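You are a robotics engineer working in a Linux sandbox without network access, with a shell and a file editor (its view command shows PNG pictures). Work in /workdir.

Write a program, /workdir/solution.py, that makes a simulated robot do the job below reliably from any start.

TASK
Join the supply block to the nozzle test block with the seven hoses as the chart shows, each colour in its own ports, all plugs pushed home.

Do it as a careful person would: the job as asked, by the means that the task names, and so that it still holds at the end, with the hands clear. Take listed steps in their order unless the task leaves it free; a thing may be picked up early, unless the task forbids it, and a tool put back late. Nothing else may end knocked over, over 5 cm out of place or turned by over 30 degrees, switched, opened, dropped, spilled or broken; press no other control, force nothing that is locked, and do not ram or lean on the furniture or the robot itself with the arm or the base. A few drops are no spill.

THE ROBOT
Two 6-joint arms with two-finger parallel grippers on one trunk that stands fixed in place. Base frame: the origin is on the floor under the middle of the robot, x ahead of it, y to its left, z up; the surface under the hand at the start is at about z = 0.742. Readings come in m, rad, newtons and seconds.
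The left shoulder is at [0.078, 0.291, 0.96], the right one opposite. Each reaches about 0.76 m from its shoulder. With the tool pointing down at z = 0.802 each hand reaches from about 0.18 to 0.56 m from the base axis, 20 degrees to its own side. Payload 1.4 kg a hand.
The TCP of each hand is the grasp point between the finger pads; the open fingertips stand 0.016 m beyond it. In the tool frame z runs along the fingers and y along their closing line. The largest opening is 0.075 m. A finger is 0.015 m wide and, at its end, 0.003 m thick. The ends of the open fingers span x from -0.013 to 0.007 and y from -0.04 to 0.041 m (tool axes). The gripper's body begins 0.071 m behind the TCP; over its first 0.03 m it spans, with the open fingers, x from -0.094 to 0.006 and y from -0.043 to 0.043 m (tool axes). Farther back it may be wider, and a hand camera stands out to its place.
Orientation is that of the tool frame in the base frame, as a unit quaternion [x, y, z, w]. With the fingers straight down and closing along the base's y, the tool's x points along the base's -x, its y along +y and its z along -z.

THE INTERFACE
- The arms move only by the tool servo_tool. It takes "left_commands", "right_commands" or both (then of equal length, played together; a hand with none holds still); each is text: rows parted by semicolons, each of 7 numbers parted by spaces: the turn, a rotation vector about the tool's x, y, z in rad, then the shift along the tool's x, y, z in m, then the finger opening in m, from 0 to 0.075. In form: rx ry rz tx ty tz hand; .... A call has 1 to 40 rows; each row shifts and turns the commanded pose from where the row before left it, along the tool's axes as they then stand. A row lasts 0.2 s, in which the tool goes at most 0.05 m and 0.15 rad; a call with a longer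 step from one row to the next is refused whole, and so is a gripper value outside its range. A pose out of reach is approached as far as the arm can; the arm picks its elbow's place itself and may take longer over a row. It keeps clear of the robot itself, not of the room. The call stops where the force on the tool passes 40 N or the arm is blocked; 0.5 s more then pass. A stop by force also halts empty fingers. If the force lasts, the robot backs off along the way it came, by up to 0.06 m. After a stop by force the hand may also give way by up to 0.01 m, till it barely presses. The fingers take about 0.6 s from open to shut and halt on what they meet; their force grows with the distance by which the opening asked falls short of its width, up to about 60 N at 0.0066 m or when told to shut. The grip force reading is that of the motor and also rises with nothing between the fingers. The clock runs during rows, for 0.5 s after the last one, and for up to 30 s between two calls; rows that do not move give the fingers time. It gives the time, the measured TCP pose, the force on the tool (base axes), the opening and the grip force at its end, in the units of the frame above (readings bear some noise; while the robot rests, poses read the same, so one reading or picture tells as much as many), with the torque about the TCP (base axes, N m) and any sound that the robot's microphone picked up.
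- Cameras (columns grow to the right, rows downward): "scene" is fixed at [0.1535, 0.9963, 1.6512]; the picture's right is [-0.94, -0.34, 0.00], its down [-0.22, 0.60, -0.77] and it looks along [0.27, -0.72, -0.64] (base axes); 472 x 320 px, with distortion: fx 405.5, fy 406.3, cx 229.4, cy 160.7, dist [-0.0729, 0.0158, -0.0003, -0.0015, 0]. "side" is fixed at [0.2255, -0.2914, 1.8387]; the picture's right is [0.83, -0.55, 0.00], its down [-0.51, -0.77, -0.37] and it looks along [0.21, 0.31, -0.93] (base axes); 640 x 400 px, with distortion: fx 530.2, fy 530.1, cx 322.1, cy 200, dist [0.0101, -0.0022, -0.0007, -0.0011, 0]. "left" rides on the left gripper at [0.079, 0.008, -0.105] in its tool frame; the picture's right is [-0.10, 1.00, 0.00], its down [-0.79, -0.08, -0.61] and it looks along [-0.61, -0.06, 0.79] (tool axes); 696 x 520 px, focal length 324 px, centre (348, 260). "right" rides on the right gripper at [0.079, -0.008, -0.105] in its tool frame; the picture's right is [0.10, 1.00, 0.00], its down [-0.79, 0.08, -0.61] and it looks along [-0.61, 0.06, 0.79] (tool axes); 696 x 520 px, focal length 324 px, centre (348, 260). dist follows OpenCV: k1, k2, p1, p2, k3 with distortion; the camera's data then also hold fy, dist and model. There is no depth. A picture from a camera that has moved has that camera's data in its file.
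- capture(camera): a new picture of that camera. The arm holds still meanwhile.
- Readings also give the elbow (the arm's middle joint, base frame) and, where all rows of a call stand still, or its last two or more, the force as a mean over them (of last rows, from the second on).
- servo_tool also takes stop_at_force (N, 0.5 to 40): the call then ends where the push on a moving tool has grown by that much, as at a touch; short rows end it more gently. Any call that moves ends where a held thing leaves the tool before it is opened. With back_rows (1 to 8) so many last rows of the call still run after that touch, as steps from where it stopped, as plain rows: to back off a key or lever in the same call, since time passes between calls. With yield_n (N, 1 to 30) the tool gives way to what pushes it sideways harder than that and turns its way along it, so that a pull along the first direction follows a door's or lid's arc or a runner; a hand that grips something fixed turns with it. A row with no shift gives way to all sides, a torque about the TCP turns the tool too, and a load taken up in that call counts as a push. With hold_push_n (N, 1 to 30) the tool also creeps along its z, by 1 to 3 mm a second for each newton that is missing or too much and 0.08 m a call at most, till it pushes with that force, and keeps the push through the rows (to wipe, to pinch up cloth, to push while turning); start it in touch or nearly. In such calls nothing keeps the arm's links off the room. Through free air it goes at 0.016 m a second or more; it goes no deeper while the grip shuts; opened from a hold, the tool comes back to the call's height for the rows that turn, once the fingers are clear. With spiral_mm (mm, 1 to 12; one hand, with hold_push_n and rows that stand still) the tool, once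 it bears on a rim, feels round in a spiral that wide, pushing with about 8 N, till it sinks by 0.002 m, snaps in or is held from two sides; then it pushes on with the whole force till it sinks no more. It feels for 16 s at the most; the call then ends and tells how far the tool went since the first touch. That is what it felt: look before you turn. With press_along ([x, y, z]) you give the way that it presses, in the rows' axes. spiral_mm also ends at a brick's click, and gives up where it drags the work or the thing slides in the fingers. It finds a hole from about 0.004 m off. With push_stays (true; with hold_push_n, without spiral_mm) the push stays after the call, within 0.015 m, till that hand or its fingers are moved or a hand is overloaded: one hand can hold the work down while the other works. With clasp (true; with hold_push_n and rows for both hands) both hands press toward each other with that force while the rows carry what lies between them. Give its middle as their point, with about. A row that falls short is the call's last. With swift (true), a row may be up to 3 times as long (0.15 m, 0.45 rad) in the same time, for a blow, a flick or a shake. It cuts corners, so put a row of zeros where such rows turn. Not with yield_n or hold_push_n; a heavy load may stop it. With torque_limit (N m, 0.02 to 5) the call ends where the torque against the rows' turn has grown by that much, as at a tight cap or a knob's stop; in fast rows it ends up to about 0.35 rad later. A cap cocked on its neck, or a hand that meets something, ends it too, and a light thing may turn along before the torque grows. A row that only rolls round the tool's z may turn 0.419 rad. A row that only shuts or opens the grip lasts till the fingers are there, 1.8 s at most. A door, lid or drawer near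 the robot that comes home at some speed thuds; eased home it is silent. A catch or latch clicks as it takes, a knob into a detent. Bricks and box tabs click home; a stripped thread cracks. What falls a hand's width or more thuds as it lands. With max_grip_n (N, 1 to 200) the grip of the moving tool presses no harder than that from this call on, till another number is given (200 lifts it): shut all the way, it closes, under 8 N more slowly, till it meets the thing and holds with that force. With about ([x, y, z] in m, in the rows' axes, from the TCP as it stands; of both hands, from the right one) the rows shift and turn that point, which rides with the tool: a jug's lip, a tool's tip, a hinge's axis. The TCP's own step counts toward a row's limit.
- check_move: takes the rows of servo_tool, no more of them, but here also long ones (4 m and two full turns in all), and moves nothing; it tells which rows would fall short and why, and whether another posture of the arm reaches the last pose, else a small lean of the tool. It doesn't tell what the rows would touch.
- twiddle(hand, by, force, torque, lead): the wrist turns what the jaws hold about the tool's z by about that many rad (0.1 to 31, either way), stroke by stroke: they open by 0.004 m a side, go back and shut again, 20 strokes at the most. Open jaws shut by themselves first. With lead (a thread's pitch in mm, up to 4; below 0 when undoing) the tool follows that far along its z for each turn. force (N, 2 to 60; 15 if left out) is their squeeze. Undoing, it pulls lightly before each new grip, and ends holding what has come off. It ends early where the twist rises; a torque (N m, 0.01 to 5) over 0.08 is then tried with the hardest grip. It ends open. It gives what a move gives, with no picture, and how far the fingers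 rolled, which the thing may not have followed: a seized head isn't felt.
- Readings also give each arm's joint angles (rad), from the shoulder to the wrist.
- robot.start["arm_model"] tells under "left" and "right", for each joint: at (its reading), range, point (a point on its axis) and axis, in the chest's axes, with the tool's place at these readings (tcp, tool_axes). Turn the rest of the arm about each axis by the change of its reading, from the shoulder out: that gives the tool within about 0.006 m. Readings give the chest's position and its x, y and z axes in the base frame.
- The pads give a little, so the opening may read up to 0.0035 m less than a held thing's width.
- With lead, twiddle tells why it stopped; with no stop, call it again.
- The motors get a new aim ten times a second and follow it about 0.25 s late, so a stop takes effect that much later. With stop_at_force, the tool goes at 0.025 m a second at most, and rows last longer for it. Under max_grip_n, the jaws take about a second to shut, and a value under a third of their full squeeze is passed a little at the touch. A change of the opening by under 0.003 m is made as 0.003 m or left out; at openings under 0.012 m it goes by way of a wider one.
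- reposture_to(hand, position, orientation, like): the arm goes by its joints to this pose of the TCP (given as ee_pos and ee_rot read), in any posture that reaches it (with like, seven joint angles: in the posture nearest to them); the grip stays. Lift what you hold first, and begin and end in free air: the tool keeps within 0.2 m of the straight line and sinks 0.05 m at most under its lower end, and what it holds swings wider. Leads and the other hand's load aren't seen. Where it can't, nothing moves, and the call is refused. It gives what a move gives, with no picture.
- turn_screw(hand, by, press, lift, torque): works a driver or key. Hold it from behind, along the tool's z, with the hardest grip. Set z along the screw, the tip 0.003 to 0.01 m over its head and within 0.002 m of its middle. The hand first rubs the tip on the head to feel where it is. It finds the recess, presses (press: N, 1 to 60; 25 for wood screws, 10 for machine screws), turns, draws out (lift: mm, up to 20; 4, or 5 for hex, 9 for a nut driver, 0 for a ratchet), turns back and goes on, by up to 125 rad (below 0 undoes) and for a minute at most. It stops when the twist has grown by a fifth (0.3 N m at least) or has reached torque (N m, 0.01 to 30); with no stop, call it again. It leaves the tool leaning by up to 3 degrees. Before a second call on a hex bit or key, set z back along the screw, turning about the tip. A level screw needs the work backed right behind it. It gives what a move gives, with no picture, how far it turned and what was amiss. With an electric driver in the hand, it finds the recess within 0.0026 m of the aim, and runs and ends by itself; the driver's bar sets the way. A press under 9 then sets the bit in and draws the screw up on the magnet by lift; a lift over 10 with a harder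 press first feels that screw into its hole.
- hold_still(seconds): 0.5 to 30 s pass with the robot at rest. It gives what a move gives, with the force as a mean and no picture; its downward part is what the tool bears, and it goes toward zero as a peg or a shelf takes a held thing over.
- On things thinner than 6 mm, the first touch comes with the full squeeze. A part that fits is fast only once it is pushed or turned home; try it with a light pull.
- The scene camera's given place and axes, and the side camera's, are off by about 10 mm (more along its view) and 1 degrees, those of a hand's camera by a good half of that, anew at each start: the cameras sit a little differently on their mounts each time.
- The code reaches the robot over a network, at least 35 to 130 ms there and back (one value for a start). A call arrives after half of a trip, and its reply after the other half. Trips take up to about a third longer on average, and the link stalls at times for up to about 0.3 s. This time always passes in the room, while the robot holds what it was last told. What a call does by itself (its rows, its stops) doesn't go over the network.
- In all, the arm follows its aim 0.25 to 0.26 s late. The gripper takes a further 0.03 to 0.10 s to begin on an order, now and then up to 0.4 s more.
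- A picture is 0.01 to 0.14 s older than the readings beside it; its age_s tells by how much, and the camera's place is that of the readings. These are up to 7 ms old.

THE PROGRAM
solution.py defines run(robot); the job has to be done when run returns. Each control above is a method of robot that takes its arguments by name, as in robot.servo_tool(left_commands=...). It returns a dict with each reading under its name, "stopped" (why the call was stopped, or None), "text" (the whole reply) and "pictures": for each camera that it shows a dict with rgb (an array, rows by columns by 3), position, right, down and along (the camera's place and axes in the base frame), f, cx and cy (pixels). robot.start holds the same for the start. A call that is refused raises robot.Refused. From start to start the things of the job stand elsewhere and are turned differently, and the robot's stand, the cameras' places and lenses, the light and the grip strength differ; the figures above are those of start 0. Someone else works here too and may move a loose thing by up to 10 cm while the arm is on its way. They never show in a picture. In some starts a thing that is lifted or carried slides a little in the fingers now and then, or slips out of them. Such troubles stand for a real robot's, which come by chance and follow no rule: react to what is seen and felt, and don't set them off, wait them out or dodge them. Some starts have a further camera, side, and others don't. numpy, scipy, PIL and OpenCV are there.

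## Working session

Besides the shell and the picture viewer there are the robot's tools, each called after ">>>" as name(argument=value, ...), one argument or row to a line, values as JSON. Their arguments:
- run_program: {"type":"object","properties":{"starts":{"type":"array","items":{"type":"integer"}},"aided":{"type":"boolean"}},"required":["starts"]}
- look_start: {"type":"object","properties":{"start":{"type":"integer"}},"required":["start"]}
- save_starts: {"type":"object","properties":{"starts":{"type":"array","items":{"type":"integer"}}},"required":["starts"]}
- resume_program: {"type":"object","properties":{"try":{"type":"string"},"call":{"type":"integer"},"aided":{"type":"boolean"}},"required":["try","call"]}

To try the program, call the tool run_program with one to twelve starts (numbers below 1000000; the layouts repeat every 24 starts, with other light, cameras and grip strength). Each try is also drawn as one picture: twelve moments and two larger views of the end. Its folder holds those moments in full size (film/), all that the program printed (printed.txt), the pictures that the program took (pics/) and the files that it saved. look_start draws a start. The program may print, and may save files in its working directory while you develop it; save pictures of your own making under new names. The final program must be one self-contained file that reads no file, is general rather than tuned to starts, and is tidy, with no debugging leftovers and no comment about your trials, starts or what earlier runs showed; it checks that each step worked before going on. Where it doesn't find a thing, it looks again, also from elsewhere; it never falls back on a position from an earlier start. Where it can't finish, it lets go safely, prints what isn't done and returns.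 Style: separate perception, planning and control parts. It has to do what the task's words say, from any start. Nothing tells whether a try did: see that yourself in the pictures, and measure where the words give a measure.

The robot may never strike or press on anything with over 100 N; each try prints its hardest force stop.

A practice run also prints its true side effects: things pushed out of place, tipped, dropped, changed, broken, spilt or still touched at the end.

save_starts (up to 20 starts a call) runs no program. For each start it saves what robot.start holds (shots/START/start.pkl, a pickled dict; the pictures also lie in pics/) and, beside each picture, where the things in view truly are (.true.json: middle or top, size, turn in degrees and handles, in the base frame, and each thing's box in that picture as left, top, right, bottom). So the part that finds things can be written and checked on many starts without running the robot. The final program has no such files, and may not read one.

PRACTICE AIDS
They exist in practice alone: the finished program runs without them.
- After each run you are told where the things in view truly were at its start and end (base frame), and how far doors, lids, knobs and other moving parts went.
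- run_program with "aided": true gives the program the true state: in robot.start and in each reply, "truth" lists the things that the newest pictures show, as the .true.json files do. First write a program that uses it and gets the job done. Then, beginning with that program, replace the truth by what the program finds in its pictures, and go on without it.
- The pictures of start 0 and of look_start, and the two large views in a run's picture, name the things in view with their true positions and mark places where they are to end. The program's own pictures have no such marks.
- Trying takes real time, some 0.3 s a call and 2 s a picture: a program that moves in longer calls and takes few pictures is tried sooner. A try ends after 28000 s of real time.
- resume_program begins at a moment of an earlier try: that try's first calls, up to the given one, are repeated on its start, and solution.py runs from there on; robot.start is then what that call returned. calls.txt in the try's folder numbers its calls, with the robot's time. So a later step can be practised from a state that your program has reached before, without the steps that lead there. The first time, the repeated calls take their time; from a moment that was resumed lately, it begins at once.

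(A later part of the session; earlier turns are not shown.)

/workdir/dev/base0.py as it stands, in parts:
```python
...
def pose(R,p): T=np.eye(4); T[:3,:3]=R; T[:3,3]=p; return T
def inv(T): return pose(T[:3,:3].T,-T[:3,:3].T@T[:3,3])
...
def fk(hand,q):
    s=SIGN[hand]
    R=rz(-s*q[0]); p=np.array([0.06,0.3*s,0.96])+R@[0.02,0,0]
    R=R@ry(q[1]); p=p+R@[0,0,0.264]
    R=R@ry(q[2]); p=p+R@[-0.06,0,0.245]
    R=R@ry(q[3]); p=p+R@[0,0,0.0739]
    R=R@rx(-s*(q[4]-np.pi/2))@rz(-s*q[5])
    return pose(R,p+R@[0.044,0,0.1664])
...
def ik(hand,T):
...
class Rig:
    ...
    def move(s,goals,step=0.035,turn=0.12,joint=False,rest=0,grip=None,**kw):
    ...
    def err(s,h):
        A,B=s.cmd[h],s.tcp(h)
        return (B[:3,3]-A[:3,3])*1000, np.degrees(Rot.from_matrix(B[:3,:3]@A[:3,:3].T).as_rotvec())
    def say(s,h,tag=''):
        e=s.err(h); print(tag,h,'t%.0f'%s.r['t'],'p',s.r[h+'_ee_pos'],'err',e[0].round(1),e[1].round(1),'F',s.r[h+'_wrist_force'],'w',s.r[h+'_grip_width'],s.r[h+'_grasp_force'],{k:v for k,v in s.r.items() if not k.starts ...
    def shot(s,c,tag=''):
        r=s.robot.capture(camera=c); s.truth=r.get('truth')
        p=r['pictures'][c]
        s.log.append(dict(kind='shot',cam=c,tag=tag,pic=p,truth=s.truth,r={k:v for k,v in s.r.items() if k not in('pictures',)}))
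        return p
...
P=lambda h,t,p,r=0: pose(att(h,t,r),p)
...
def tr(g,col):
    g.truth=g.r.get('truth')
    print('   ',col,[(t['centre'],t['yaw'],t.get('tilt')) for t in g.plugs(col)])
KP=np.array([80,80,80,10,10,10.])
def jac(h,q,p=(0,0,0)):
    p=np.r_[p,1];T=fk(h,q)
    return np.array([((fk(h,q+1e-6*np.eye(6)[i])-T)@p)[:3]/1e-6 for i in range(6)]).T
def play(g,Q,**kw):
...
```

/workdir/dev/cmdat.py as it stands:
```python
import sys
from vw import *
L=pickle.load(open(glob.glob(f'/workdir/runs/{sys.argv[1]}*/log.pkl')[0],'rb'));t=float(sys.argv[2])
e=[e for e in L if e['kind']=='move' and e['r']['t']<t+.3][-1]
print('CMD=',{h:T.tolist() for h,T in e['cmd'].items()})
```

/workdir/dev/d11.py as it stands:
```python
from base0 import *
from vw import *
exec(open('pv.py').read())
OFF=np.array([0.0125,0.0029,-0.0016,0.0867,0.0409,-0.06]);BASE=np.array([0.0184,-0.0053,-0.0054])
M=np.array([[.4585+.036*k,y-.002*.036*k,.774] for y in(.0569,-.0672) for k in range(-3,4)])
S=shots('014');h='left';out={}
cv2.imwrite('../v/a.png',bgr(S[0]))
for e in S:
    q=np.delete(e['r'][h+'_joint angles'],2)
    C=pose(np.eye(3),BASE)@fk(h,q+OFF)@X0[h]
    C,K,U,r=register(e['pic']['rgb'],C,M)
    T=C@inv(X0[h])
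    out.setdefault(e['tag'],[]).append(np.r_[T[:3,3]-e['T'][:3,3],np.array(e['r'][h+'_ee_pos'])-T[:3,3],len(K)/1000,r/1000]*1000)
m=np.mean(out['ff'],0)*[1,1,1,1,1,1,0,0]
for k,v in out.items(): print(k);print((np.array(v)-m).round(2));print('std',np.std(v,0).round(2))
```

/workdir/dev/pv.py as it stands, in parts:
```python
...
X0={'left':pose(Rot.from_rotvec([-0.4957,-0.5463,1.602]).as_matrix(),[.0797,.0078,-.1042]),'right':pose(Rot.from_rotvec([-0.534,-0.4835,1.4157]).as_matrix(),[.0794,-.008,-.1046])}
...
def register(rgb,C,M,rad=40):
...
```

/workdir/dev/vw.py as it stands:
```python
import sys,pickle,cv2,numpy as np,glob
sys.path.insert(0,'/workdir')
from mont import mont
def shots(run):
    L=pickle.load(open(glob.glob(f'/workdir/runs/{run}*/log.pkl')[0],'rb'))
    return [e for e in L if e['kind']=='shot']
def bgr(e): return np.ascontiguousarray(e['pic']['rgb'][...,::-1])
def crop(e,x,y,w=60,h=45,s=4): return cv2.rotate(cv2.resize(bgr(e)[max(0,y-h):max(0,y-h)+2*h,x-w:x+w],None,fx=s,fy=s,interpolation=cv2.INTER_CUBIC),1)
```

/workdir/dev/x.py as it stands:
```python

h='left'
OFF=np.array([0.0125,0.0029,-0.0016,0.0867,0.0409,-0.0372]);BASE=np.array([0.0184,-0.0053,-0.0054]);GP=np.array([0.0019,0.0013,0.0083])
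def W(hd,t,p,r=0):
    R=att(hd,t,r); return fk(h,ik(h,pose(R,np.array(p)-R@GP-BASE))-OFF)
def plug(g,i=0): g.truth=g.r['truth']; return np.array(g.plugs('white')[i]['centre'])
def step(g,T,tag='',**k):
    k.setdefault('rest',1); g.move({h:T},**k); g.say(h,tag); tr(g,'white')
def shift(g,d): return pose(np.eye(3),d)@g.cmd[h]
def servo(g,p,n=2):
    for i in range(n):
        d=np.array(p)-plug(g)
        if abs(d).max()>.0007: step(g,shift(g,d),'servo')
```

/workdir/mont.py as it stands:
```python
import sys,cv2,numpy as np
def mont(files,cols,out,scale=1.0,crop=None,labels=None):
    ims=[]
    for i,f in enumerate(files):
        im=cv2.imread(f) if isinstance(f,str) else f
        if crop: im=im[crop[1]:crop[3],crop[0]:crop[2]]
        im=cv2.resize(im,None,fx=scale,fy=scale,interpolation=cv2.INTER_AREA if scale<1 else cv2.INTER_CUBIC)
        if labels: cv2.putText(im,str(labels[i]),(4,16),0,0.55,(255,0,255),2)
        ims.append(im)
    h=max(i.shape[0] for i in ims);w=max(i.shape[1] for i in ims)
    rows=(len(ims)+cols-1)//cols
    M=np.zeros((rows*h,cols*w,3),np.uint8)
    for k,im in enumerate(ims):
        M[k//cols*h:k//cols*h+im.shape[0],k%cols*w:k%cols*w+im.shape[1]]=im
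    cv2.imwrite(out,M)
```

View /workdir/v/a.png

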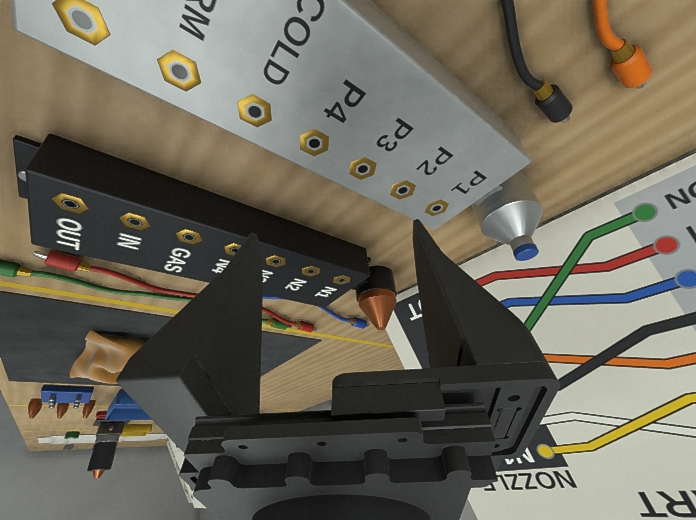

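```bash
cd /workdir/dev && export OMP_NUM_THREADS=1 && cat >> d11.py <<'EOF'
E=[];D=[];last=None
for e in S:
    q=np.delete(e['r'][h+'_joint angles'],2)
    C=pose(np.eye(3),BASE)@fk(h,q+OFF)@X0[h]
    C,K,U,r=register(e['pic']['rgb'],C,M)
    qt=ik(h,pose(np.eye(3),-BASE)@C@inv(X0[h]))-OFF;qc=ik(h,e['T'])
    E.append(np.r_[qt-qc,q-qt]);D.append(qc-(qc if last is None else last));last=qc
E=np.array(E);E-=E[30:].mean(0)
for e,a,d in zip(S,E,D): print(e['tag'],(d*1000).round().astype(int),(a[:6]*1000).round(1),(a[6:]*1000).round(0))
EOF
python3 d11.py | tail -40
```

```text
plain [0 0 0 0 0 0] [-5.  -4.6  0.7 -2.5  4.3 -1.8] [ 1.  2.  1.  0. -1.  0.]
plain [ 1  2 -1 -1  0  1] [-6.2 -6.8  2.6 -2.5  3.7 -2.1] [ 3.  3. -0.  1. -1. -0.]
plain [-6  4  1 -4 -3 -6] [ 0.3 -3.7 -0.5 -2.8  5.1  1. ] [ 3. -1. -0. -1.  2. -1.]
plain [ 9 -9 11 -2  4  8] [-5.4  5.4 -0.3 -3.3  2.  -4.1] [ 2.  1. -2.  2.  1.  1.]
plain [  1  -4  14 -11   0   1] [-5.8  9.3 -1.5  1.1  2.2 -5.3] [ 2. -1.  3. -2.  1.  2.]
plain [ -2   7 -17  10  -1  -2] [-4.3  1.7  5.5 -6.8  1.8 -3.9] [ 4.  2. -0.  1.  2.  2.]
plain [-7  1 -2  2 -3 -6] [ 2.5  0.9  6.2 -9.2  4.8  1. ] [-1.  0.  1.  1. -0. -1.]
plain [  3   9 -17   8   1   3] [ -0.6  -8.2   5.1 -11.2   3.6  -2.6] [ 2.  1.  1. -0.  2.  2.]
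plain [-1 -2 11 -8 -1 -1] [ 0.8 -6.1 -2.9 -3.5  4.5 -0.6] [ 1.  1. -0.  0. -1. -1.]
plain [ 5 -9  9  0  2  4] [-3.7  3.2 -3.4 -3.9  3.1 -3.8] [ 2.  1. -1.  1.  1. -0.]
ff [-1  0  3 -3  0 -1] [-3.5 -1.2  4.8 -8.8 -0.4 -5.4] [ 1. -1. -1.  0. -0. -0.]
ff [ -4   5 -12   7  -2  -4] [ 0.5 -1.3  0.9 -1.2 -0.1 -1.6] [-1.  2. -1.  1. -1. -0.]
ff [ 3 -6  7 -1  1  3] [-2.6  4.8 -5.7 -0.2 -1.7 -3.2] [ 4. -1. -2.  1.  4.  3.]
ff [  0  12 -25  12   0   0] [-2.  -2.6  3.2 -1.7 -1.4 -2.3] [-1.  2.  0.  1. -1.  0.]
ff [ -6  -4  15 -10  -2  -5] [ 2.6 -0.5 -2.  -6.6  0.9  2.5] [-4. -1. -1.  2. -3. -2.]
ff [  1 -13  11   2   0   1] [ 1.  -1.5  3.4 -5.1 -0.3  0.8] [ 3. -1.  0.  1.  3. -1.]
ff [ -3  14 -12  -1  -1  -3] [ 3.7 -1.5  0.4 -5.6  1.1  2.2] [-3.  1.  2. -1. -0. -0.]
ff [  9 -11  17  -6   4   8] [-3.6  3.  -1.3 -6.6 -0.9 -4.5] [ 2. -1. -2.  2.  3.  1.]
ff [-1 -1  3 -2  0 -1] [-2.6  1.2 -1.6 -7.7 -2.4 -3.8] [-1. -1. -0.  1. -2. -0.]
ff [  1  16 -20   3   0   1] [-3.4 -5.5  8.6 -4.4 -1.6 -3.8] [ 2.  2.  2. -2.  2.  0.]
uni [  2 -10   1   8   1   2] [-3.7  3.2 -3.1 -4.2 -1.8 -3.2] [ 2.  1. -1.  2.  1.  0.]
uni [ -4  -1  14 -13  -2  -4] [-1.4  1.5 -3.9 -3.8 -4.9  0.1] [ 1.  1. -1.  2.  3.  1.]
uni [ -7   6 -15  10  -3  -6] [ 1.7 -4.5 -0.2 -1.6 -4.1  0.5] [-1.  1.  1. -0.  1.  1.]
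uni [ 10 -15  24 -10   4   9] [-7.9  2.4  0.5 -4.5 -7.2 -8.7] [ 4.  0.  1. -1.  2.  2.]
uni [ -4  15 -32  17  -2  -3] [ -3.6 -11.2   5.1 -14.2  -5.2  -4.5] [ 1.  1. -1.  2.  3.  0.]
uni [  4 -10  21 -12   2   4] [-7.2 -1.3  1.9 -8.8 -6.3 -6.1] [ 4. -0.  0. -0.  3.  1.]
uni [-10   0   4  -3  -4  -9] [-0.5 -3.  -0.2 -4.  -4.4 -3.3] [-3.  1.  2. -1.  0.  0.]
uni [ 8  6 -1 -5  3  7] [-7.1 -9.   2.6 -6.8 -3.6 -1.6] [ 5.  1. -1.  1.  3.  2.]
uni [-2 -9  4  5 -1 -2] [-4.6 -1.2  0.2 -5.9 -6.  -3.1] [ 4.  1.  0.  1.  2. -1.]
uni [  0  14 -31  16   0   0] [-3.1 -8.5  3.1 -7.7 -4.4 -1.3] [ 3.  2. -0.  0.  3.  2.]
dither [ -4 -10  30 -19  -2  -4] [ 1.1  2.4 -6.2  3.3  2.1 -1.6] [-3.  0. -0. -0. -0.  1.]
dither [ 5 -1 -7  8  2  4] [-0.8  3.1  0.3 -0.8 -0.4 -1.5] [-2. -2.  1.  1.  0. -0.]
dither [ 1 11 -3 -8  0  1] [-1.1  0.6 -2.8  2.7 -1.   0.5] [ 3. -1.  0. -2.  1.  1.]
dither [  0 -15  10   5   0   0] [-0.5  0.7 -0.3 -1.  -0.4  1.5] [ 2. -0. -0. -1.  1.  0.]
dither [  2  11 -17   6   1   2] [-1.1 -0.3  1.2 -1.3  0.4  1.4] [ 3.  2. -2.  2.  1. -1.]
dither [ 1 -6 11 -5  0  1] [ 0.6 -2.5  6.4 -2.4 -1.3 -0.1] [-0.  0.  0. -0. -0. -0.]
dither [ -1  -6  17 -11  -1  -1] [ 0.8 -3.1  1.3  2.2  2.2  0. ] [-1.  0.  1. -1. -0.  0.]
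dither [ -3  11 -23  12  -1  -3] [-0.3 -0.6  4.8 -7.1  0.5 -1.3] [ 0. -0. -0.  0. -0. -0.]
dither [  1   3 -12   9   0   1] [ 0.8 -2.9 -1.3  3.3  0.4  0.3] [-1.  0.  1. -0. -1. -0.]
dither [-5 -4  8 -4 -2 -4] [ 0.6  2.7 -3.5  1.2 -2.4  0.7] [-1.  1. -0.  0. -2. -1.]
```

```bash
cd /workdir && cat >> dev/x.py <<'EOF'
FR=np.array([.0035,.007,.003,.0055,.0055,.003])
def settle(g,T,pat=(2.4,-2,1.6,-1.3,1,0)):
    g.move({h:T}) if np.linalg.norm(T[:3,3]-g.cmd[h][:3,3])>.02 else None
    q=ik(h,T); play(g,{h:[q+a*FR for a in pat]})
def pushq(q,F): return q+jac(h,q,GP).T@np.array([0,0,-F])/KP
EOF
cat > dev/e8.py <<'EOF'
def main(g):
    OFF[5]=-.074; GP[:]=[.0018,.0013,.0098]
    g.grip[h]=.03
    p=np.array([.314,.285,.747])
    step(g,W(0,-38,p+[0,0,.05]),joint=True)
    settle(g,W(0,-38,p+[0,0,.012])); g.shot(h)
    step(g,W(0,-38,p+[0,0,-.003])); g.shot(h)
    step(g,g.cmd[h],grip={h:0}); g.shot(h)
    step(g,shift(g,(0,0,.08)))
    step(g,W(-45,52,(.4224,.057,.85)),joint=True)
    for i in range(3):
        settle(g,W(-45,52,(.4224,.057,.81))); g.say(h); tr(g,'white'); g.shot(h)
    g.move({'right':P(40,35,(.39,-.03,.83))},joint=True); g.shot('right')
EOF
cat dev/base0.py dev/x.py dev/e8.py > solution.py; python3 -c "
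exec(open('solution.py').read())
print(ik(h,W(0,-38,(.314,.285,.747))),ik(h,W(0,-38,(.314,.285,.83))))"
```

```text
[0.0165 1.021  1.5678 1.1278 1.512  0.06  ] [0.0165 0.8177 1.5658 1.3331 1.512  0.06  ]
```

>>> run_program(
  starts=[15],
  aided=true,
)

```text
start 15: the program ran to its end; ended at 24 s after 19 calls; force stops 0; side effects: hs white a is still touched; picture: runs/015_start15/film.png
truly, at the start (base frame, m): white hose middle [0.462, 0.285, 0.744]; white hose plug middle [0.314, 0.285, 0.747], turned 90.0 degrees; white hose plug middle [0.61, 0.285, 0.747], turned 90.0 degrees; yellow hose middle [0.45, 0.246, 0.744]; yellow hose plug middle [0.302, 0.243, 0.747], turned 91.0 degrees; yellow hose plug middle [0.598, 0.249, 0.747], turned 91.0 degrees; orange hose middle [0.455, 0.187, 0.744]; orange hose plug middle [0.307, 0.187, 0.747], turned 90.0 degrees; orange hose plug middle [0.603, 0.188, 0.747], turned 90.0 degrees; black hose middle [0.439, 0.152, 0.744]; black hose plug middle [0.29, 0.156, 0.747], turned 89.0 degrees; black hose plug middle [0.587, 0.149, 0.747], turned 89.0 degrees; blue hose middle [0.554, -0.184, 0.744]; blue hose plug middle [0.407, -0.16, 0.747], turned 81.0 degrees; blue hose plug middle [0.701, -0.204, 0.747], turned 84.0 degrees; red hose middle [0.487, -0.225, 0.744]
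truly, at the end (base frame, m): white hose middle [0.504, 0.067, 0.84]; white hose plug middle [0.42, 0.056, 0.803], turned 48.0 degrees; white hose plug middle [0.608, 0.1, 0.758], turned 145.0 degrees; yellow hose middle [0.45, 0.246, 0.744]; yellow hose plug middle [0.302, 0.243, 0.747], turned 91.0 degrees; yellow hose plug middle [0.598, 0.249, 0.747], turned 91.0 degrees; orange hose middle [0.455, 0.187, 0.744]; orange hose plug middle [0.307, 0.187, 0.747], turned 90.0 degrees; orange hose plug middle [0.603, 0.188, 0.747], turned 90.0 degrees; black hose middle [0.439, 0.152, 0.744]; black hose plug middle [0.29, 0.156, 0.747], turned 89.0 degrees; black hose plug middle [0.587, 0.149, 0.747], turned 89.0 degrees; blue hose middle [0.554, -0.184, 0.744]; blue hose plug middle [0.407, -0.16, 0.747], turned 81.0 degrees; blue hose plug middle [0.701, -0.204, 0.747], turned 84.0 degrees; red hose middle [0.487, -0.225, 0.744]
```

```bash
cd /workdir/dev && cat ../runs/015*/out.txt; tail -3 ../runs/015*/calls.txt; python3 -c "
from vw import *
S=shots('015');mont([cv2.rotate(bgr(S[i]),1) for i in (0,2,5,6)],2,'../v/a.png')"
```

```text
 left t3 p [0.3186, 0.2832, 0.7949] err [0.5 1.5 0.1] [ 0.  -0.3 -0.3] F [-1.8, 0.5, 1.7] w 0.0296 0.1 
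    white [([0.314, 0.285, 0.747], 90.0, 90), ([0.61, 0.285, 0.747], 90.0, 90)]
 left t6 p [0.3175, 0.2816, 0.7487] err [-0.7 -0.1  6.9] [ 0.2  0.2 -0.2] F [-0.1, -0.3, 3.5] w 0.0296 0.0 
    white [([0.314, 0.285, 0.747], 90.0, 90), ([0.61, 0.285, 0.747], 90.0, 90)]
 left t8 p [0.3176, 0.2803, 0.7484] err [-0.6 -1.4  6.6] [-0.2  0.4  0.1] F [-0.4, -0.1, 3.0] w 0.0129 52.9 
    white [([0.312, 0.282, 0.747], 90.0, 92), ([0.609, 0.285, 0.747], 88.0, 90)]
 left t9 p [0.3168, 0.2806, 0.8181] err [-1.4 -1.1 -3.7] [-0.2  0.4  0.1] F [0.5, -0.1, -1.1] w 0.0129 52.9 
    white [([0.31, 0.282, 0.816], 90.0, 92), ([0.598, 0.287, 0.749], 92.0, 82)]
 left t13 p [0.4065, 0.0573, 0.8734] err [-1.2  2.2 -5.2] [0.9 1.3 0.7] F [0.9, 0.4, -1.9] w 0.0129 53.8 
    white [([0.422, 0.059, 0.841], 49.0, 4), ([0.601, 0.097, 0.762], 139.0, 30)]
 left t16 p [0.4043, 0.0546, 0.8361] err [-3.4 -0.5 -2.6] [ 0.2  0.8 -0.1] F [1.2, 0.6, 3.6] w 0.0129 52.4 
    white [([0.421, 0.055, 0.805], 48.0, 4), ([0.608, 0.1, 0.758], 145.0, 37)]
 left t18 p [0.4051, 0.0549, 0.8363] err [-2.6 -0.2 -2.4] [ 0.3  0.4 -0.1] F [-0.9, 1.0, -0.6] w 0.0129 53.1 
    white [([0.421, 0.055, 0.804], 48.0, 3), ([0.608, 0.1, 0.758], 145.0, 37)]
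 left t19 p [0.4046, 0.056, 0.835] err [-3.1  0.9 -3.7] [ 0.3  0.7 -0. ] F [-1.2, 0.1, -4.2] w 0.0129 53.3 
    white [([0.419, 0.055, 0.803], 48.0, 4), ([0.608, 0.1, 0.758], 145.0, 37)]
17 19.4 s capture
18 23.4 s servo_tool
19 23.5 s capture
```

View /workdir/v/a.png

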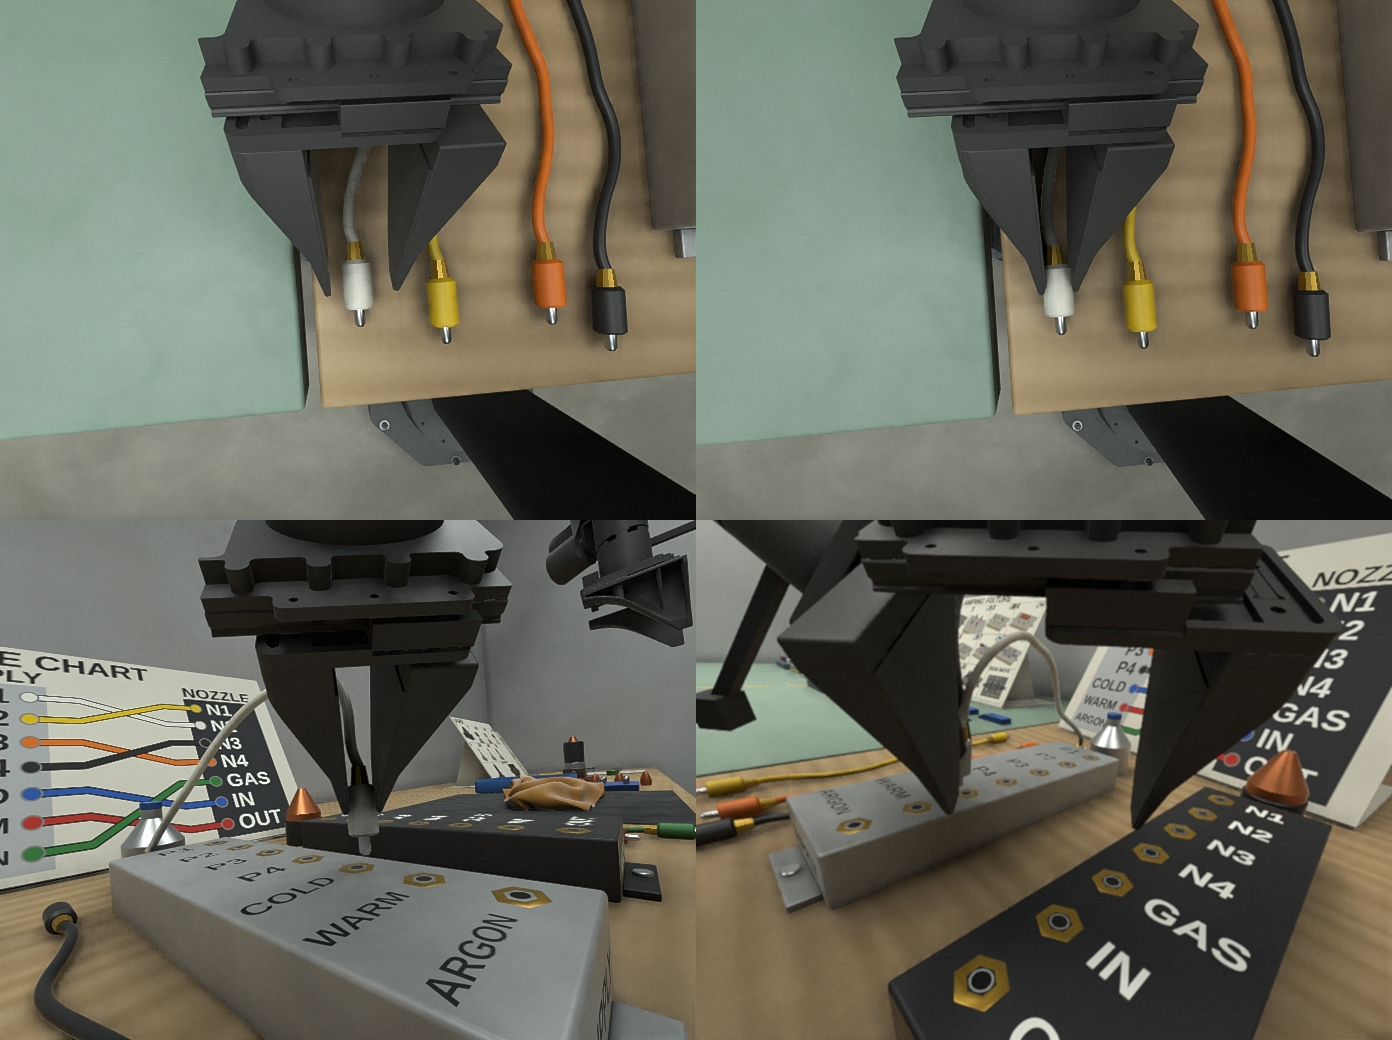

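```bash
cd /workdir && (cd dev; python3 cmdat.py 015 24) > dev/cmd.py; cat > dev/e9.py <<'EOF'
def main(g):
    OFF[5]=-.074; GP[:]=[.0018,.0013,.0098]
    g.cmd={k:np.array(v) for k,v in CMD.items()}; g.grip[h]=0
    g.move({'right':P(50,40,(.40,-.03,.86))},joint=True)
    T=g.cmd[h].copy();d=[]
    for i in range(3):
        settle(g,T); g.say(h);tr(g,'white'); T[:3,3]+=(np.array([.4234,.056,.799])-plug(g))/(1+i*.5)
    g.shot(h);g.shot('right')
    settle(g,T); g.say(h);tr(g,'white')
    for i in range(4):
        T[2,3]-=.004; settle(g,T,(1.5,-1.3,1,0)); g.say(h,'down');tr(g,'white')
    g.shot(h);g.shot('right')
    q=ik(h,T)
    for F in (3,6,9,12,15,18,21,24,27,18,9,0):
        play(g,{h:[pushq(q,F)]}); g.say(h,'F%d'%F);tr(g,'white'); print(g.q(h)-q)
        if F==27: g.shot(h);g.shot('right')
    g.shot(h);g.shot('right')
    for F in (-4,-8,-12,-16,-20):
        play(g,{h:[pushq(q,F)]}); g.say(h,'F%d'%F);tr(g,'white')
EOF
cat dev/base0.py dev/x.py dev/cmd.py dev/e9.py > solution.py
```

```text
(no output)
```

>>> resume_program(
  try="015_start15",
  call=18,
  aided=true,
)

```text
start 15: the program crashed; ended at 43 s after 21 calls; force stops 0; side effects: hs white a is still touched; picture: runs/016_start15/film.png
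truly, at the start (base frame, m): white hose middle [0.462, 0.285, 0.744]; white hose plug middle [0.314, 0.285, 0.747], turned 90.0 degrees; white hose plug middle [0.61, 0.285, 0.747], turned 90.0 degrees; yellow hose middle [0.45, 0.246, 0.744]; yellow hose plug middle [0.302, 0.243, 0.747], turned 91.0 degrees; yellow hose plug middle [0.598, 0.249, 0.747], turned 91.0 degrees; orange hose middle [0.455, 0.187, 0.744]; orange hose plug middle [0.307, 0.187, 0.747], turned 90.0 degrees; orange hose plug middle [0.603, 0.188, 0.747], turned 90.0 degrees; black hose middle [0.439, 0.152, 0.744]; black hose plug middle [0.29, 0.156, 0.747], turned 89.0 degrees; black hose plug middle [0.587, 0.149, 0.747], turned 89.0 degrees; blue hose middle [0.554, -0.184, 0.744]; blue hose plug middle [0.407, -0.16, 0.747], turned 81.0 degrees; blue hose plug middle [0.701, -0.204, 0.747], turned 84.0 degrees; red hose middle [0.487, -0.225, 0.744]
truly, at the end (base frame, m): white hose middle [0.51, 0.07, 0.829]; white hose plug middle [0.425, 0.056, 0.787], turned 48.0 degrees; white hose plug middle [0.621, 0.108, 0.756], turned 146.0 degrees; yellow hose middle [0.45, 0.246, 0.744]; yellow hose plug middle [0.302, 0.243, 0.747], turned 91.0 degrees; yellow hose plug middle [0.598, 0.249, 0.747], turned 91.0 degrees; orange hose middle [0.455, 0.187, 0.744]; orange hose plug middle [0.307, 0.187, 0.747], turned 90.0 degrees; orange hose plug middle [0.603, 0.188, 0.747], turned 90.0 degrees; black hose middle [0.439, 0.152, 0.744]; black hose plug middle [0.29, 0.156, 0.747], turned 89.0 degrees; black hose plug middle [0.587, 0.149, 0.747], turned 89.0 degrees; blue hose middle [0.554, -0.184, 0.744]; blue hose plug middle [0.407, -0.16, 0.747], turned 81.0 degrees; blue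 hose plug middle [0.701, -0.204, 0.747], turned 84.0 degrees; red hose middle [0.487, -0.225, 0.744]
Traceback (most recent call last):
  File "solution.py", line 95, in run
    try: main(g)
         ~~~~^^^
  File "solution.py", line 145, in main
    play(g,{h:[pushq(q,F)]}); g.say(h,'F%d'%F);tr(g,'white'); print(g.q(h)-q)
    ~~~~^^^^^^^^^^^^^^^^^^^^
  File "solution.py", line 106, in play
    g.r=g.robot.servo_tool(**{h+'_commands':g.rows(h,P,g.cmd[h]) for h,P in paths.items()},**kw)
        ~~~~~~~~~~~~~~~~~~^^^^^^^^^^^^^^^^^^^^^^^^^^^^^^^^^^^^^^^^^^^^^^^^^^^^^^^^^^^^^^^^^^^^^^
Refused: row 1 steps farther than a row can; nothing moved
```

```bash
cd /workdir/dev && cat ../runs/016*/out.txt; python3 -c "
from vw import *
S=shots('016');mont([crop(e,335,190 if e['cam']=='left' else 140,90,70,2) for e in S[::2]+S[1::2]],4,'../v/a.png')"
```

```text
 left t26 p [0.4055, 0.0556, 0.8363] err [-2.2  0.5 -2.4] [ 0.3  0.7 -0. ] F [-1.3, 0.5, -0.6] w 0.0129 52.6 
    white [([0.421, 0.056, 0.805], 48.0, 4), ([0.609, 0.1, 0.758], 146.0, 36)]
 left t28 p [0.407, 0.0572, 0.8282] err [-3.1  2.1 -4.5] [0.5 0.8 0. ] F [-0.8, -0.9, 0.7] w 0.0129 53.0 
    white [([0.422, 0.057, 0.796], 48.0, 4), ([0.613, 0.103, 0.757], 147.0, 38)]
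 left t30 p [0.4079, 0.0539, 0.832] err [-3.2 -0.5 -2.7] [ 0.5  0.6 -0.3] F [2.3, -1.4, 0.8] w 0.0129 52.8 
    white [([0.424, 0.055, 0.8], 48.0, 4), ([0.613, 0.103, 0.757], 147.0, 38)]
 left t32 p [0.4082, 0.0544, 0.8318] err [-2.6 -0.5 -2.4] [ 0.3  0.7 -0.2] F [0.6, -0.6, -1.0] w 0.0129 52.9 
    white [([0.424, 0.055, 0.8], 48.0, 4), ([0.613, 0.103, 0.757], 147.0, 38)]
down left t33 p [0.4092, 0.0557, 0.8288] err [-1.6  0.8 -1.4] [0.4 0.5 0.2] F [1.5, 0.1, -0.4] w 0.0129 52.7 
    white [([0.425, 0.056, 0.797], 48.0, 4), ([0.613, 0.103, 0.757], 147.0, 38)]
down left t34 p [0.4085, 0.0553, 0.8262] err [-2.3  0.4  0. ] [0.4 0.5 0.3] F [-1.1, 2.2, 5.0] w 0.0129 53.2 
    white [([0.425, 0.056, 0.795], 48.0, 4), ([0.615, 0.105, 0.757], 147.0, 40)]
down left t36 p [0.4085, 0.0557, 0.8257] err [-2.3  0.8  3.5] [0.1 0.3 0.2] F [-7.6, 4.2, 6.8] w 0.0129 53.2 
    white [([0.425, 0.056, 0.795], 48.0, 3), ([0.615, 0.105, 0.757], 147.0, 41)]
down left t37 p [0.4086, 0.0554, 0.8249] err [-2.2  0.5  6.7] [-0.4  0.  -0.1] F [-5.9, 5.8, 11.6] w 0.0129 53.0 
    white [([0.425, 0.056, 0.795], 48.0, 3), ([0.615, 0.105, 0.757], 148.0, 38)]
F3 left t38 p [0.4076, 0.0559, 0.8226] err [10.3 -8.  23. ] [-2.6 -3.5 -0.3] F [-5.1, 3.9, 10.1] w 0.0129 53.0 
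    white [([0.425, 0.056, 0.794], 48.0, 3), ([0.615, 0.105, 0.757], 147.0, 40)]
[-0.0006 -0.0265  0.0088  0.0189 -0.0041  0.0036]
F6 left t39 p [0.407, 0.0559, 0.8205] err [ 24.1 -17.6  38.2] [-5.2 -7.3 -0.5] F [-4.6, 2.5, 13.4] w 0.0129 53.4 
    white [([0.425, 0.056, 0.792], 48.0, 3), ([0.616, 0.105, 0.757], 148.0, 39)]
[ 0.0014 -0.0195  0.0088  0.0129 -0.0041  0.0056]
F9 left t40 p [0.4063, 0.0556, 0.8196] err [ 38.8 -28.   53.3] [ -7.7 -10.9  -0.9] F [-2.5, 2.7, 14.6] w 0.0129 53.1 
    white [([0.425, 0.056, 0.792], 48.0, 3), ([0.616, 0.105, 0.757], 148.0, 39)]
[ 0.0034 -0.0155  0.0108  0.0149 -0.0041  0.0056]
F12 left t40 p [0.4056, 0.0575, 0.8171] err [ 54.4 -36.7  65.3] [-10.1 -14.3  -0.7] F [-1.6, 1.1, 14.7] w 0.0129 52.9 
    white [([0.425, 0.056, 0.791], 48.0, 3), ([0.616, 0.105, 0.757], 148.0, 39)]
[-0.0026 -0.0135  0.0108  0.0199 -0.0041  0.0066]
F15 left t41 p [0.4051, 0.058, 0.8154] err [ 70.8 -47.3  76.7] [-12.4 -17.9  -0.9] F [-3.5, 1.9, 17.8] w 0.0129 52.8 
    white [([0.425, 0.056, 0.791], 48.0, 4), ([0.616, 0.105, 0.757], 148.0, 39)]
[-0.0006 -0.0105  0.0088  0.0259 -0.0041  0.0056]
F18 left t42 p [0.4023, 0.0586, 0.8124] err [ 85.6 -58.1  85.1] [-14.8 -21.3  -1.1] F [-2.2, 0.8, 21.2] w 0.0129 52.8 
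    white [([0.425, 0.056, 0.791], 48.0, 4), ([0.616, 0.105, 0.757], 148.0, 39)]
[-0.0006 -0.0065  0.0148  0.0259 -0.0041  0.0066]
STOPPED stopped in row 1 (left hand): the arm was blocked; the commanded pose is now the measured one
F21 left t43 p [0.4082, 0.0555, 0.8176] err [0. 0. 0.] [0. 0. 0.] F [-6.9, 5.0, 9.5] w 0.0129 52.7 {'heard': 'snap', 'stops so far': 1, 'stopped in row 1 (left hand)': 'the arm was blocked; the commanded pose is now the measured one'}
    white [([0.425, 0.056, 0.787], 48.0, 4), ([0.621, 0.108, 0.756], 146.0, 44)]
[-0.0006 -0.0035  0.0078  0.0009 -0.0071  0.0016]
```

View /workdir/v/a.png

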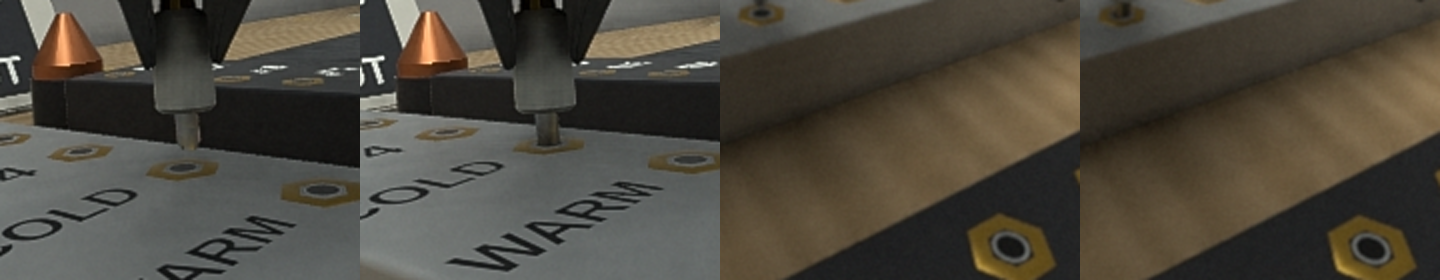

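```bash
cd /workdir && cat > dev/e10.py <<'EOF'
def main(g):
    OFF[5]=-.074; GP[:]=[.003,0,.016]; g.grip[h]=0
    for b,p,kw in [(20,(.42,.09),{}),(45,(.42,.09),{}),(38,(.575,.07),{}),(38,(.575,.07),dict(swift=True))]:
        step(g,W(-35,b,(*p,.82)),joint=True)
        step(g,W(-35,b,(*p,.773)))
        q=ik(h,g.cmd[h]);print(b,p,q)
        for F in range(3,40,3):
            play(g,{h:[pushq(q,F)]},**kw); e=g.err(h)
            print(F,g.r[h+'_wrist_force'],np.linalg.norm(e[0]).round(),np.linalg.norm(e[1]).round(),(g.q(h)-q).round(3),(pushq(q,F)-q).round(2))
            if g.r['stopped']: print(g.r['text'][:200]); break
        step(g,W(-35,b,(*p,.82)),joint=True)
EOF
cat dev/base0.py dev/x.py dev/e10.py | sed 's/^    g.truth=g.r.get(.truth.)$/    return/' > solution.py
```

```text
(no output)
```

>>> run_program(
  starts=[15],
  aided=true,
)

```text
start 15: the program ran to its end; ended at 44 s after 42 calls; force stops 0; side effects: none; picture: runs/017_start15/film.png
truly, at the start (base frame, m): white hose middle [0.462, 0.285, 0.744]; white hose plug middle [0.314, 0.285, 0.747], turned 90.0 degrees; white hose plug middle [0.61, 0.285, 0.747], turned 90.0 degrees; yellow hose middle [0.45, 0.246, 0.744]; yellow hose plug middle [0.302, 0.243, 0.747], turned 91.0 degrees; yellow hose plug middle [0.598, 0.249, 0.747], turned 91.0 degrees; orange hose middle [0.455, 0.187, 0.744]; orange hose plug middle [0.307, 0.187, 0.747], turned 90.0 degrees; orange hose plug middle [0.603, 0.188, 0.747], turned 90.0 degrees; black hose middle [0.439, 0.152, 0.744]; black hose plug middle [0.29, 0.156, 0.747], turned 89.0 degrees; black hose plug middle [0.587, 0.149, 0.747], turned 89.0 degrees; blue hose middle [0.554, -0.184, 0.744]; blue hose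 plug middle [0.407, -0.16, 0.747], turned 81.0 degrees; blue hose plug middle [0.701, -0.204, 0.747], turned 84.0 degrees; red hose middle [0.487, -0.225, 0.744]
truly, at the end (base frame, m): white hose middle [0.462, 0.285, 0.744]; white hose plug middle [0.314, 0.285, 0.747], turned 90.0 degrees; white hose plug middle [0.61, 0.285, 0.747], turned 90.0 degrees; yellow hose middle [0.45, 0.246, 0.744]; yellow hose plug middle [0.302, 0.243, 0.747], turned 91.0 degrees; yellow hose plug middle [0.598, 0.249, 0.747], turned 91.0 degrees; orange hose middle [0.455, 0.187, 0.744]; orange hose plug middle [0.307, 0.187, 0.747], turned 90.0 degrees; orange hose plug middle [0.603, 0.188, 0.747], turned 90.0 degrees; black hose middle [0.439, 0.152, 0.744]; black hose plug middle [0.29, 0.156, 0.747], turned 89.0 degrees; black hose plug middle [0.587, 0.149, 0.747], turned 89.0 degrees; blue hose middle [0.554, -0.184, 0.744]; blue hose plug middle [0.407, -0.16, 0.747], turned 81.0 degrees; blue hose plug middle [0.701, -0.204, 0.747], turned 84.0 degrees; red hose middle [0.487, -0.225, 0.744]
```

```bash
cd /workdir/dev && cat ../runs/017*/out.txt | grep -v '^left_'
```

```text
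 left t4 p [0.4146, 0.0836, 0.848] err [0.2 1.3 1.1] [ 0.3 -0.4  0.2] F [-1.2, 1.2, 1.5] w 0.0 40.0 
 left t5 p [0.4151, 0.0825, 0.8021] err [0.6 0.3 2.2] [ 0.2 -0.4  0.2] F [1.5, -0.1, 0.5] w 0.0 39.8 
20 (0.42, 0.09) [0.524  0.5284 1.9294 0.2477 1.5045 0.0041]
3 [1.9, -0.8, 1.8] 14.0 2.0 [ 0.003 -0.003  0.003  0.005  0.009 -0.001] [ 0.    0.01  0.01  0.02  0.   -0.  ]
6 [2.0, -0.7, 7.2] 27.0 5.0 [-0.002 -0.003  0.005  0.003  0.007 -0.001] [ 0.    0.03  0.02  0.04  0.01 -0.  ]
9 [2.9, -1.5, 9.2] 41.0 7.0 [ 0.    -0.001  0.005  0.002  0.007 -0.001] [ 0.    0.04  0.03  0.06  0.01 -0.  ]
12 [3.0, -1.9, 11.2] 54.0 10.0 [-0.002  0.003  0.001  0.007  0.007 -0.001] [ 0.    0.06  0.04  0.08  0.01 -0.  ]
15 [-2.2, 1.3, 13.3] 66.0 12.0 [ 0.003  0.006  0.001  0.016  0.011 -0.001] [ 0.    0.07  0.05  0.1   0.02 -0.  ]
18 [0.8, -0.6, 18.1] 79.0 14.0 [ 0.001  0.008  0.001  0.014  0.013 -0.001] [ 0.    0.09  0.06  0.12  0.02 -0.01]
21 [1.1, -1.7, 19.4] 91.0 16.0 [ 0.001  0.01   0.001  0.017  0.011 -0.001] [ 0.    0.1   0.07  0.14  0.02 -0.01]
24 [2.9, -3.2, 21.5] 102.0 18.0 [ 0.001  0.015  0.001  0.023  0.013 -0.001] [ 0.    0.12  0.08  0.16  0.03 -0.01]
27 [1.2, -1.3, 23.5] 114.0 21.0 [ 0.005  0.015  0.003  0.021  0.013 -0.001] [ 0.    0.13  0.09  0.18  0.03 -0.01]
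30 [3.7, -2.5, 25.6] 126.0 23.0 [ 0.003  0.018  0.005  0.017  0.013 -0.001] [ 0.    0.15  0.1   0.2   0.03 -0.01]
33 [4.5, -4.7, 28.0] 136.0 25.0 [ 0.005  0.027  0.007  0.017  0.014 -0.001] [ 0.    0.16  0.11  0.22  0.04 -0.01]
36 [3.5, -2.8, 29.3] 148.0 28.0 [ 0.005  0.029  0.007  0.017  0.016 -0.001] [ 0.    0.18  0.12  0.24  0.04 -0.01]
39 [1.9, -4.4, 31.6] 160.0 30.0 [ 0.007  0.029  0.01   0.014  0.018 -0.001] [ 0.    0.19  0.13  0.26  0.04 -0.01]
 left t18 p [0.4145, 0.0817, 0.8445] err [ 0.1 -0.6 -2.4] [ 0.2 -0.  -0.1] F [4.4, -2.9, 0.5] w 0.0 40.1 
 left t19 p [0.405, 0.0877, 0.8501] err [-0.6 -0.6 -2.5] [0.7 0.5 0.1] F [1.7, -1.2, -0.1] w 0.0 40.1 
 left t20 p [0.4076, 0.0866, 0.8087] err [ 1.9 -1.6  3. ] [ 0.  -0.5  0.2] F [0.2, 0.4, 1.1] w 0.0 39.7 
45 (0.42, 0.09) [ 0.5049  0.3679  2.4478 -0.5453  1.4639  0.0078]
3 [0.3, -0.5, 5.7] 24.0 4.0 [ 0.003 -0.001 -0.005  0.007  0.006 -0.001] [ 0.    0.01  0.01  0.05  0.   -0.  ]
6 [0.9, -0.9, 6.7] 45.0 8.0 [-0.001  0.    -0.003  0.007 -0.005 -0.001] [ 0.    0.03  0.02  0.1   0.01 -0.  ]
9 [-0.1, -1.6, 9.0] 67.0 13.0 [-0.001  0.002 -0.001  0.006 -0.003 -0.001] [ 0.    0.04  0.03  0.15  0.01 -0.  ]
12 [1.0, -0.9, 11.7] 87.0 16.0 [ 0.003  0.004 -0.001  0.013 -0.001  0.001] [ 0.    0.06  0.05  0.2   0.02 -0.  ]
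15 [1.8, -1.8, 13.6] 107.0 20.0 [ 0.001  0.006  0.001  0.013 -0.003  0.001] [ 0.    0.07  0.06  0.25  0.02 -0.01]
STOPPED stopped in row 1 (left hand): the arm was blocked (hand on something outside); the commanded pose is now the measured one
18 [-0.3, -1.5, 0.7] 0.0 0.0 [ 0.003 -0.003 -0.008 -0.036 -0.007 -0.001] [ 0.    0.09  0.07  0.3   0.02 -0.01]
t: 25.4
 left t26 p [0.3926, 0.0957, 0.8344] err [-13.    7.4 -18.2] [ 2.2  3.9 -0. ] F [2.6, -0.8, -3.5] w 0.0 40.3 {'stops so far': 1}
 left t28 p [0.5536, 0.0773, 0.8289] err [-11.6   7.1 -23. ] [1.8 2.9 0.4] F [-2.3, 1.1, 0.6] w 0.0 39.9 {'stops so far': 1}
 left t30 p [0.5529, 0.0773, 0.8025] err [-12.4   7.2  -2.4] [1.7 2.9 0.3] F [-4.7, 1.5, 12.9] w 0.0 40.4 {'stops so far': 1}
38 (0.575, 0.07) [ 0.3829  0.8086  1.5514  0.0416  1.3979 -0.0968]
3 [0.1, 0.5, 11.2] 17.0 1.0 [-0.001 -0.017  0.011  0.066  0.01  -0.002] [ 0.    0.02  0.01  0.04  0.01 -0.  ]
6 [-3.6, 2.2, 13.8] 39.0 5.0 [ 0.001 -0.017  0.015  0.063  0.014 -0.002] [ 0.    0.04  0.03  0.08  0.01 -0.  ]
9 [-4.1, 1.0, 15.8] 63.0 9.0 [ 0.004 -0.015  0.016  0.061  0.01  -0.002] [ 0.    0.06  0.04  0.12  0.02 -0.  ]
12 [-5.1, 0.6, 18.5] 84.0 13.0 [ 0.001 -0.011  0.016  0.066  0.009 -0.002] [ 0.    0.08  0.05  0.16  0.02 -0.  ]
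15 [-4.5, 1.0, 21.4] 107.0 17.0 [-0.001 -0.011  0.022  0.063  0.009 -0.002] [ 0.    0.1   0.07  0.21  0.03 -0.  ]
STOPPED stopped in row 1 (left hand): the arm was blocked (hand on something outside); the commanded pose is now the measured one
18 [1.0, 0.6, 0.2] 0.0 0.0 [ 0.001 -0.024  0.016  0.04   0.003 -0.002] [ 0.    0.12  0.08  0.25  0.04 -0.01]
t: 34.8
 left t36 p [0.5564, 0.075, 0.8315] err [ -8.8   4.8 -20.4] [1.6 3.3 0.1] F [0.0, -0.6, -1.1] w 0.0 39.7 {'stops so far': 2}
 left t37 p [0.5564, 0.075, 0.8315] err [ -8.8   4.8 -20.4] [1.6 3.3 0.1] F [0.9, -0.5, -0.8] w 0.0 39.8 {'stops so far': 2}
 left t38 p [0.5588, 0.0732, 0.8045] err [-6.5  3.1 -0.4] [1.1 1.8 0.2] F [-3.5, 2.7, 7.7] w 0.0 39.9 {'stops so far': 2}
38 (0.575, 0.07) [ 0.3829  0.8086  1.5514  0.0416  1.3979 -0.0968]
3 [-5.7, 1.3, 6.5] 20.0 2.0 [ 0.001 -0.008  0.004  0.04   0.003 -0.001] [ 0.    0.02  0.01  0.04  0.01 -0.  ]
6 [3.2, -1.7, 8.4] 44.0 6.0 [-0.003 -0.006  0.001  0.044  0.005 -0.001] [ 0.    0.04  0.03  0.08  0.01 -0.  ]
9 [0.1, -0.2, 12.2] 68.0 10.0 [ 0.001 -0.003  0.002  0.044  0.009 -0.001] [ 0.    0.06  0.04  0.12  0.02 -0.  ]
12 [-1.2, -0.2, 15.8] 90.0 14.0 [ 0.001 -0.001  0.002  0.049  0.009 -0.001] [ 0.    0.08  0.05  0.16  0.02 -0.  ]
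STOPPED stopped in row 1 (left hand): the arm was blocked (hand on something outside); the commanded pose is now the measured one
15 [0.0, -0.6, -0.7] 0.0 0.0 [-0.001 -0.013  0.006  0.002  0.003  0.001] [ 0.    0.1   0.07  0.21  0.03 -0.  ]
t: 42.7
 left t44 p [0.5557, 0.0742, 0.8336] err [ -9.5   4.  -18.3] [1.5 3.3 0.1] F [0.9, -0.5, -1.0] w 0.0 39.8 {'stops so far': 3}
```

```bash
cd /workdir && cat > dev/e10.py <<'EOF'
def main(g):
    OFF[5]=-.074; GP[:]=[.003,0,.016]; g.grip[h]=0
    for b,p,d,n in [(45,(.42,.09),1,3),(45,(.42,.09),1.5,1),(38,(.575,.07),1,3),(38,(.575,.07),4,8),(38,(.575,.07),.5,8),(20,(.42,.09),6,1)]:
        T=W(-35,b,(*p,.82))
        step(g,T,joint=True)
        g.r=g.robot.reposture_to(hand=h,position=T[:3,3].tolist(),orientation=Rot.from_matrix(T[:3,:3]).as_quat().tolist(),like=np.insert(ik(h,T),2,0).tolist()); g.say(h,'rep')
        settle(g,T); g.say(h,'settled')
        step(g,W(-35,b,(*p,.773)))
        q=ik(h,g.cmd[h]);print(b,p,d,n,q)
        F=0
        while F<32:
            Fs=F+d*np.arange(1,n+1);F=Fs[-1]
            play(g,{h:[pushq(q,f) for f in Fs]}); e=g.err(h)
            print(F,g.r[h+'_wrist_force'],np.linalg.norm(e[0]).round(),np.linalg.norm(e[1]).round(),(pushq(q,F)-g.q(h)).round(2),g.r['t'])
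            if g.r['stopped']: break
        step(g,W(-35,b,(*p,.82)),joint=True)
EOF
cat dev/base0.py dev/x.py dev/e10.py | sed 's/^    g.truth=g.r.get(.truth.)$/    return/' > solution.py
```

```text
(no output)
```

>>> run_program(
  starts=[15],
  aided=true,
)

```text
start 15: the program ran to its end; ended at 80 s after 63 calls; force stops 0; side effects: none; picture: runs/018_start15/film.png
truly, at the start (base frame, m): white hose middle [0.462, 0.285, 0.744]; white hose plug middle [0.314, 0.285, 0.747], turned 90.0 degrees; white hose plug middle [0.61, 0.285, 0.747], turned 90.0 degrees; yellow hose middle [0.45, 0.246, 0.744]; yellow hose plug middle [0.302, 0.243, 0.747], turned 91.0 degrees; yellow hose plug middle [0.598, 0.249, 0.747], turned 91.0 degrees; orange hose middle [0.455, 0.187, 0.744]; orange hose plug middle [0.307, 0.187, 0.747], turned 90.0 degrees; orange hose plug middle [0.603, 0.188, 0.747], turned 90.0 degrees; black hose middle [0.439, 0.152, 0.744]; black hose plug middle [0.29, 0.156, 0.747], turned 89.0 degrees; black hose plug middle [0.587, 0.149, 0.747], turned 89.0 degrees; blue hose middle [0.554, -0.184, 0.744]; blue hose plug middle [0.407, -0.16, 0.747], turned 81.0 degrees; blue hose plug middle [0.701, -0.204, 0.747], turned 84.0 degrees; red hose middle [0.487, -0.225, 0.744]
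truly, at the end (base frame, m): white hose middle [0.462, 0.285, 0.744]; white hose plug middle [0.314, 0.285, 0.747], turned 90.0 degrees; white hose plug middle [0.61, 0.285, 0.747], turned 90.0 degrees; yellow hose middle [0.45, 0.246, 0.744]; yellow hose plug middle [0.302, 0.243, 0.747], turned 91.0 degrees; yellow hose plug middle [0.598, 0.249, 0.747], turned 91.0 degrees; orange hose middle [0.455, 0.187, 0.744]; orange hose plug middle [0.307, 0.187, 0.747], turned 90.0 degrees; orange hose plug middle [0.603, 0.188, 0.747], turned 90.0 degrees; black hose middle [0.439, 0.152, 0.744]; black hose plug middle [0.29, 0.156, 0.747], turned 89.0 degrees; black hose plug middle [0.587, 0.149, 0.747], turned 89.0 degrees; blue hose middle [0.554, -0.184, 0.744]; blue hose plug middle [0.407, -0.16, 0.747], turned 81.0 degrees; blue hose plug middle [0.701, -0.204, 0.747], turned 84.0 degrees; red hose middle [0.487, -0.225, 0.744]
```

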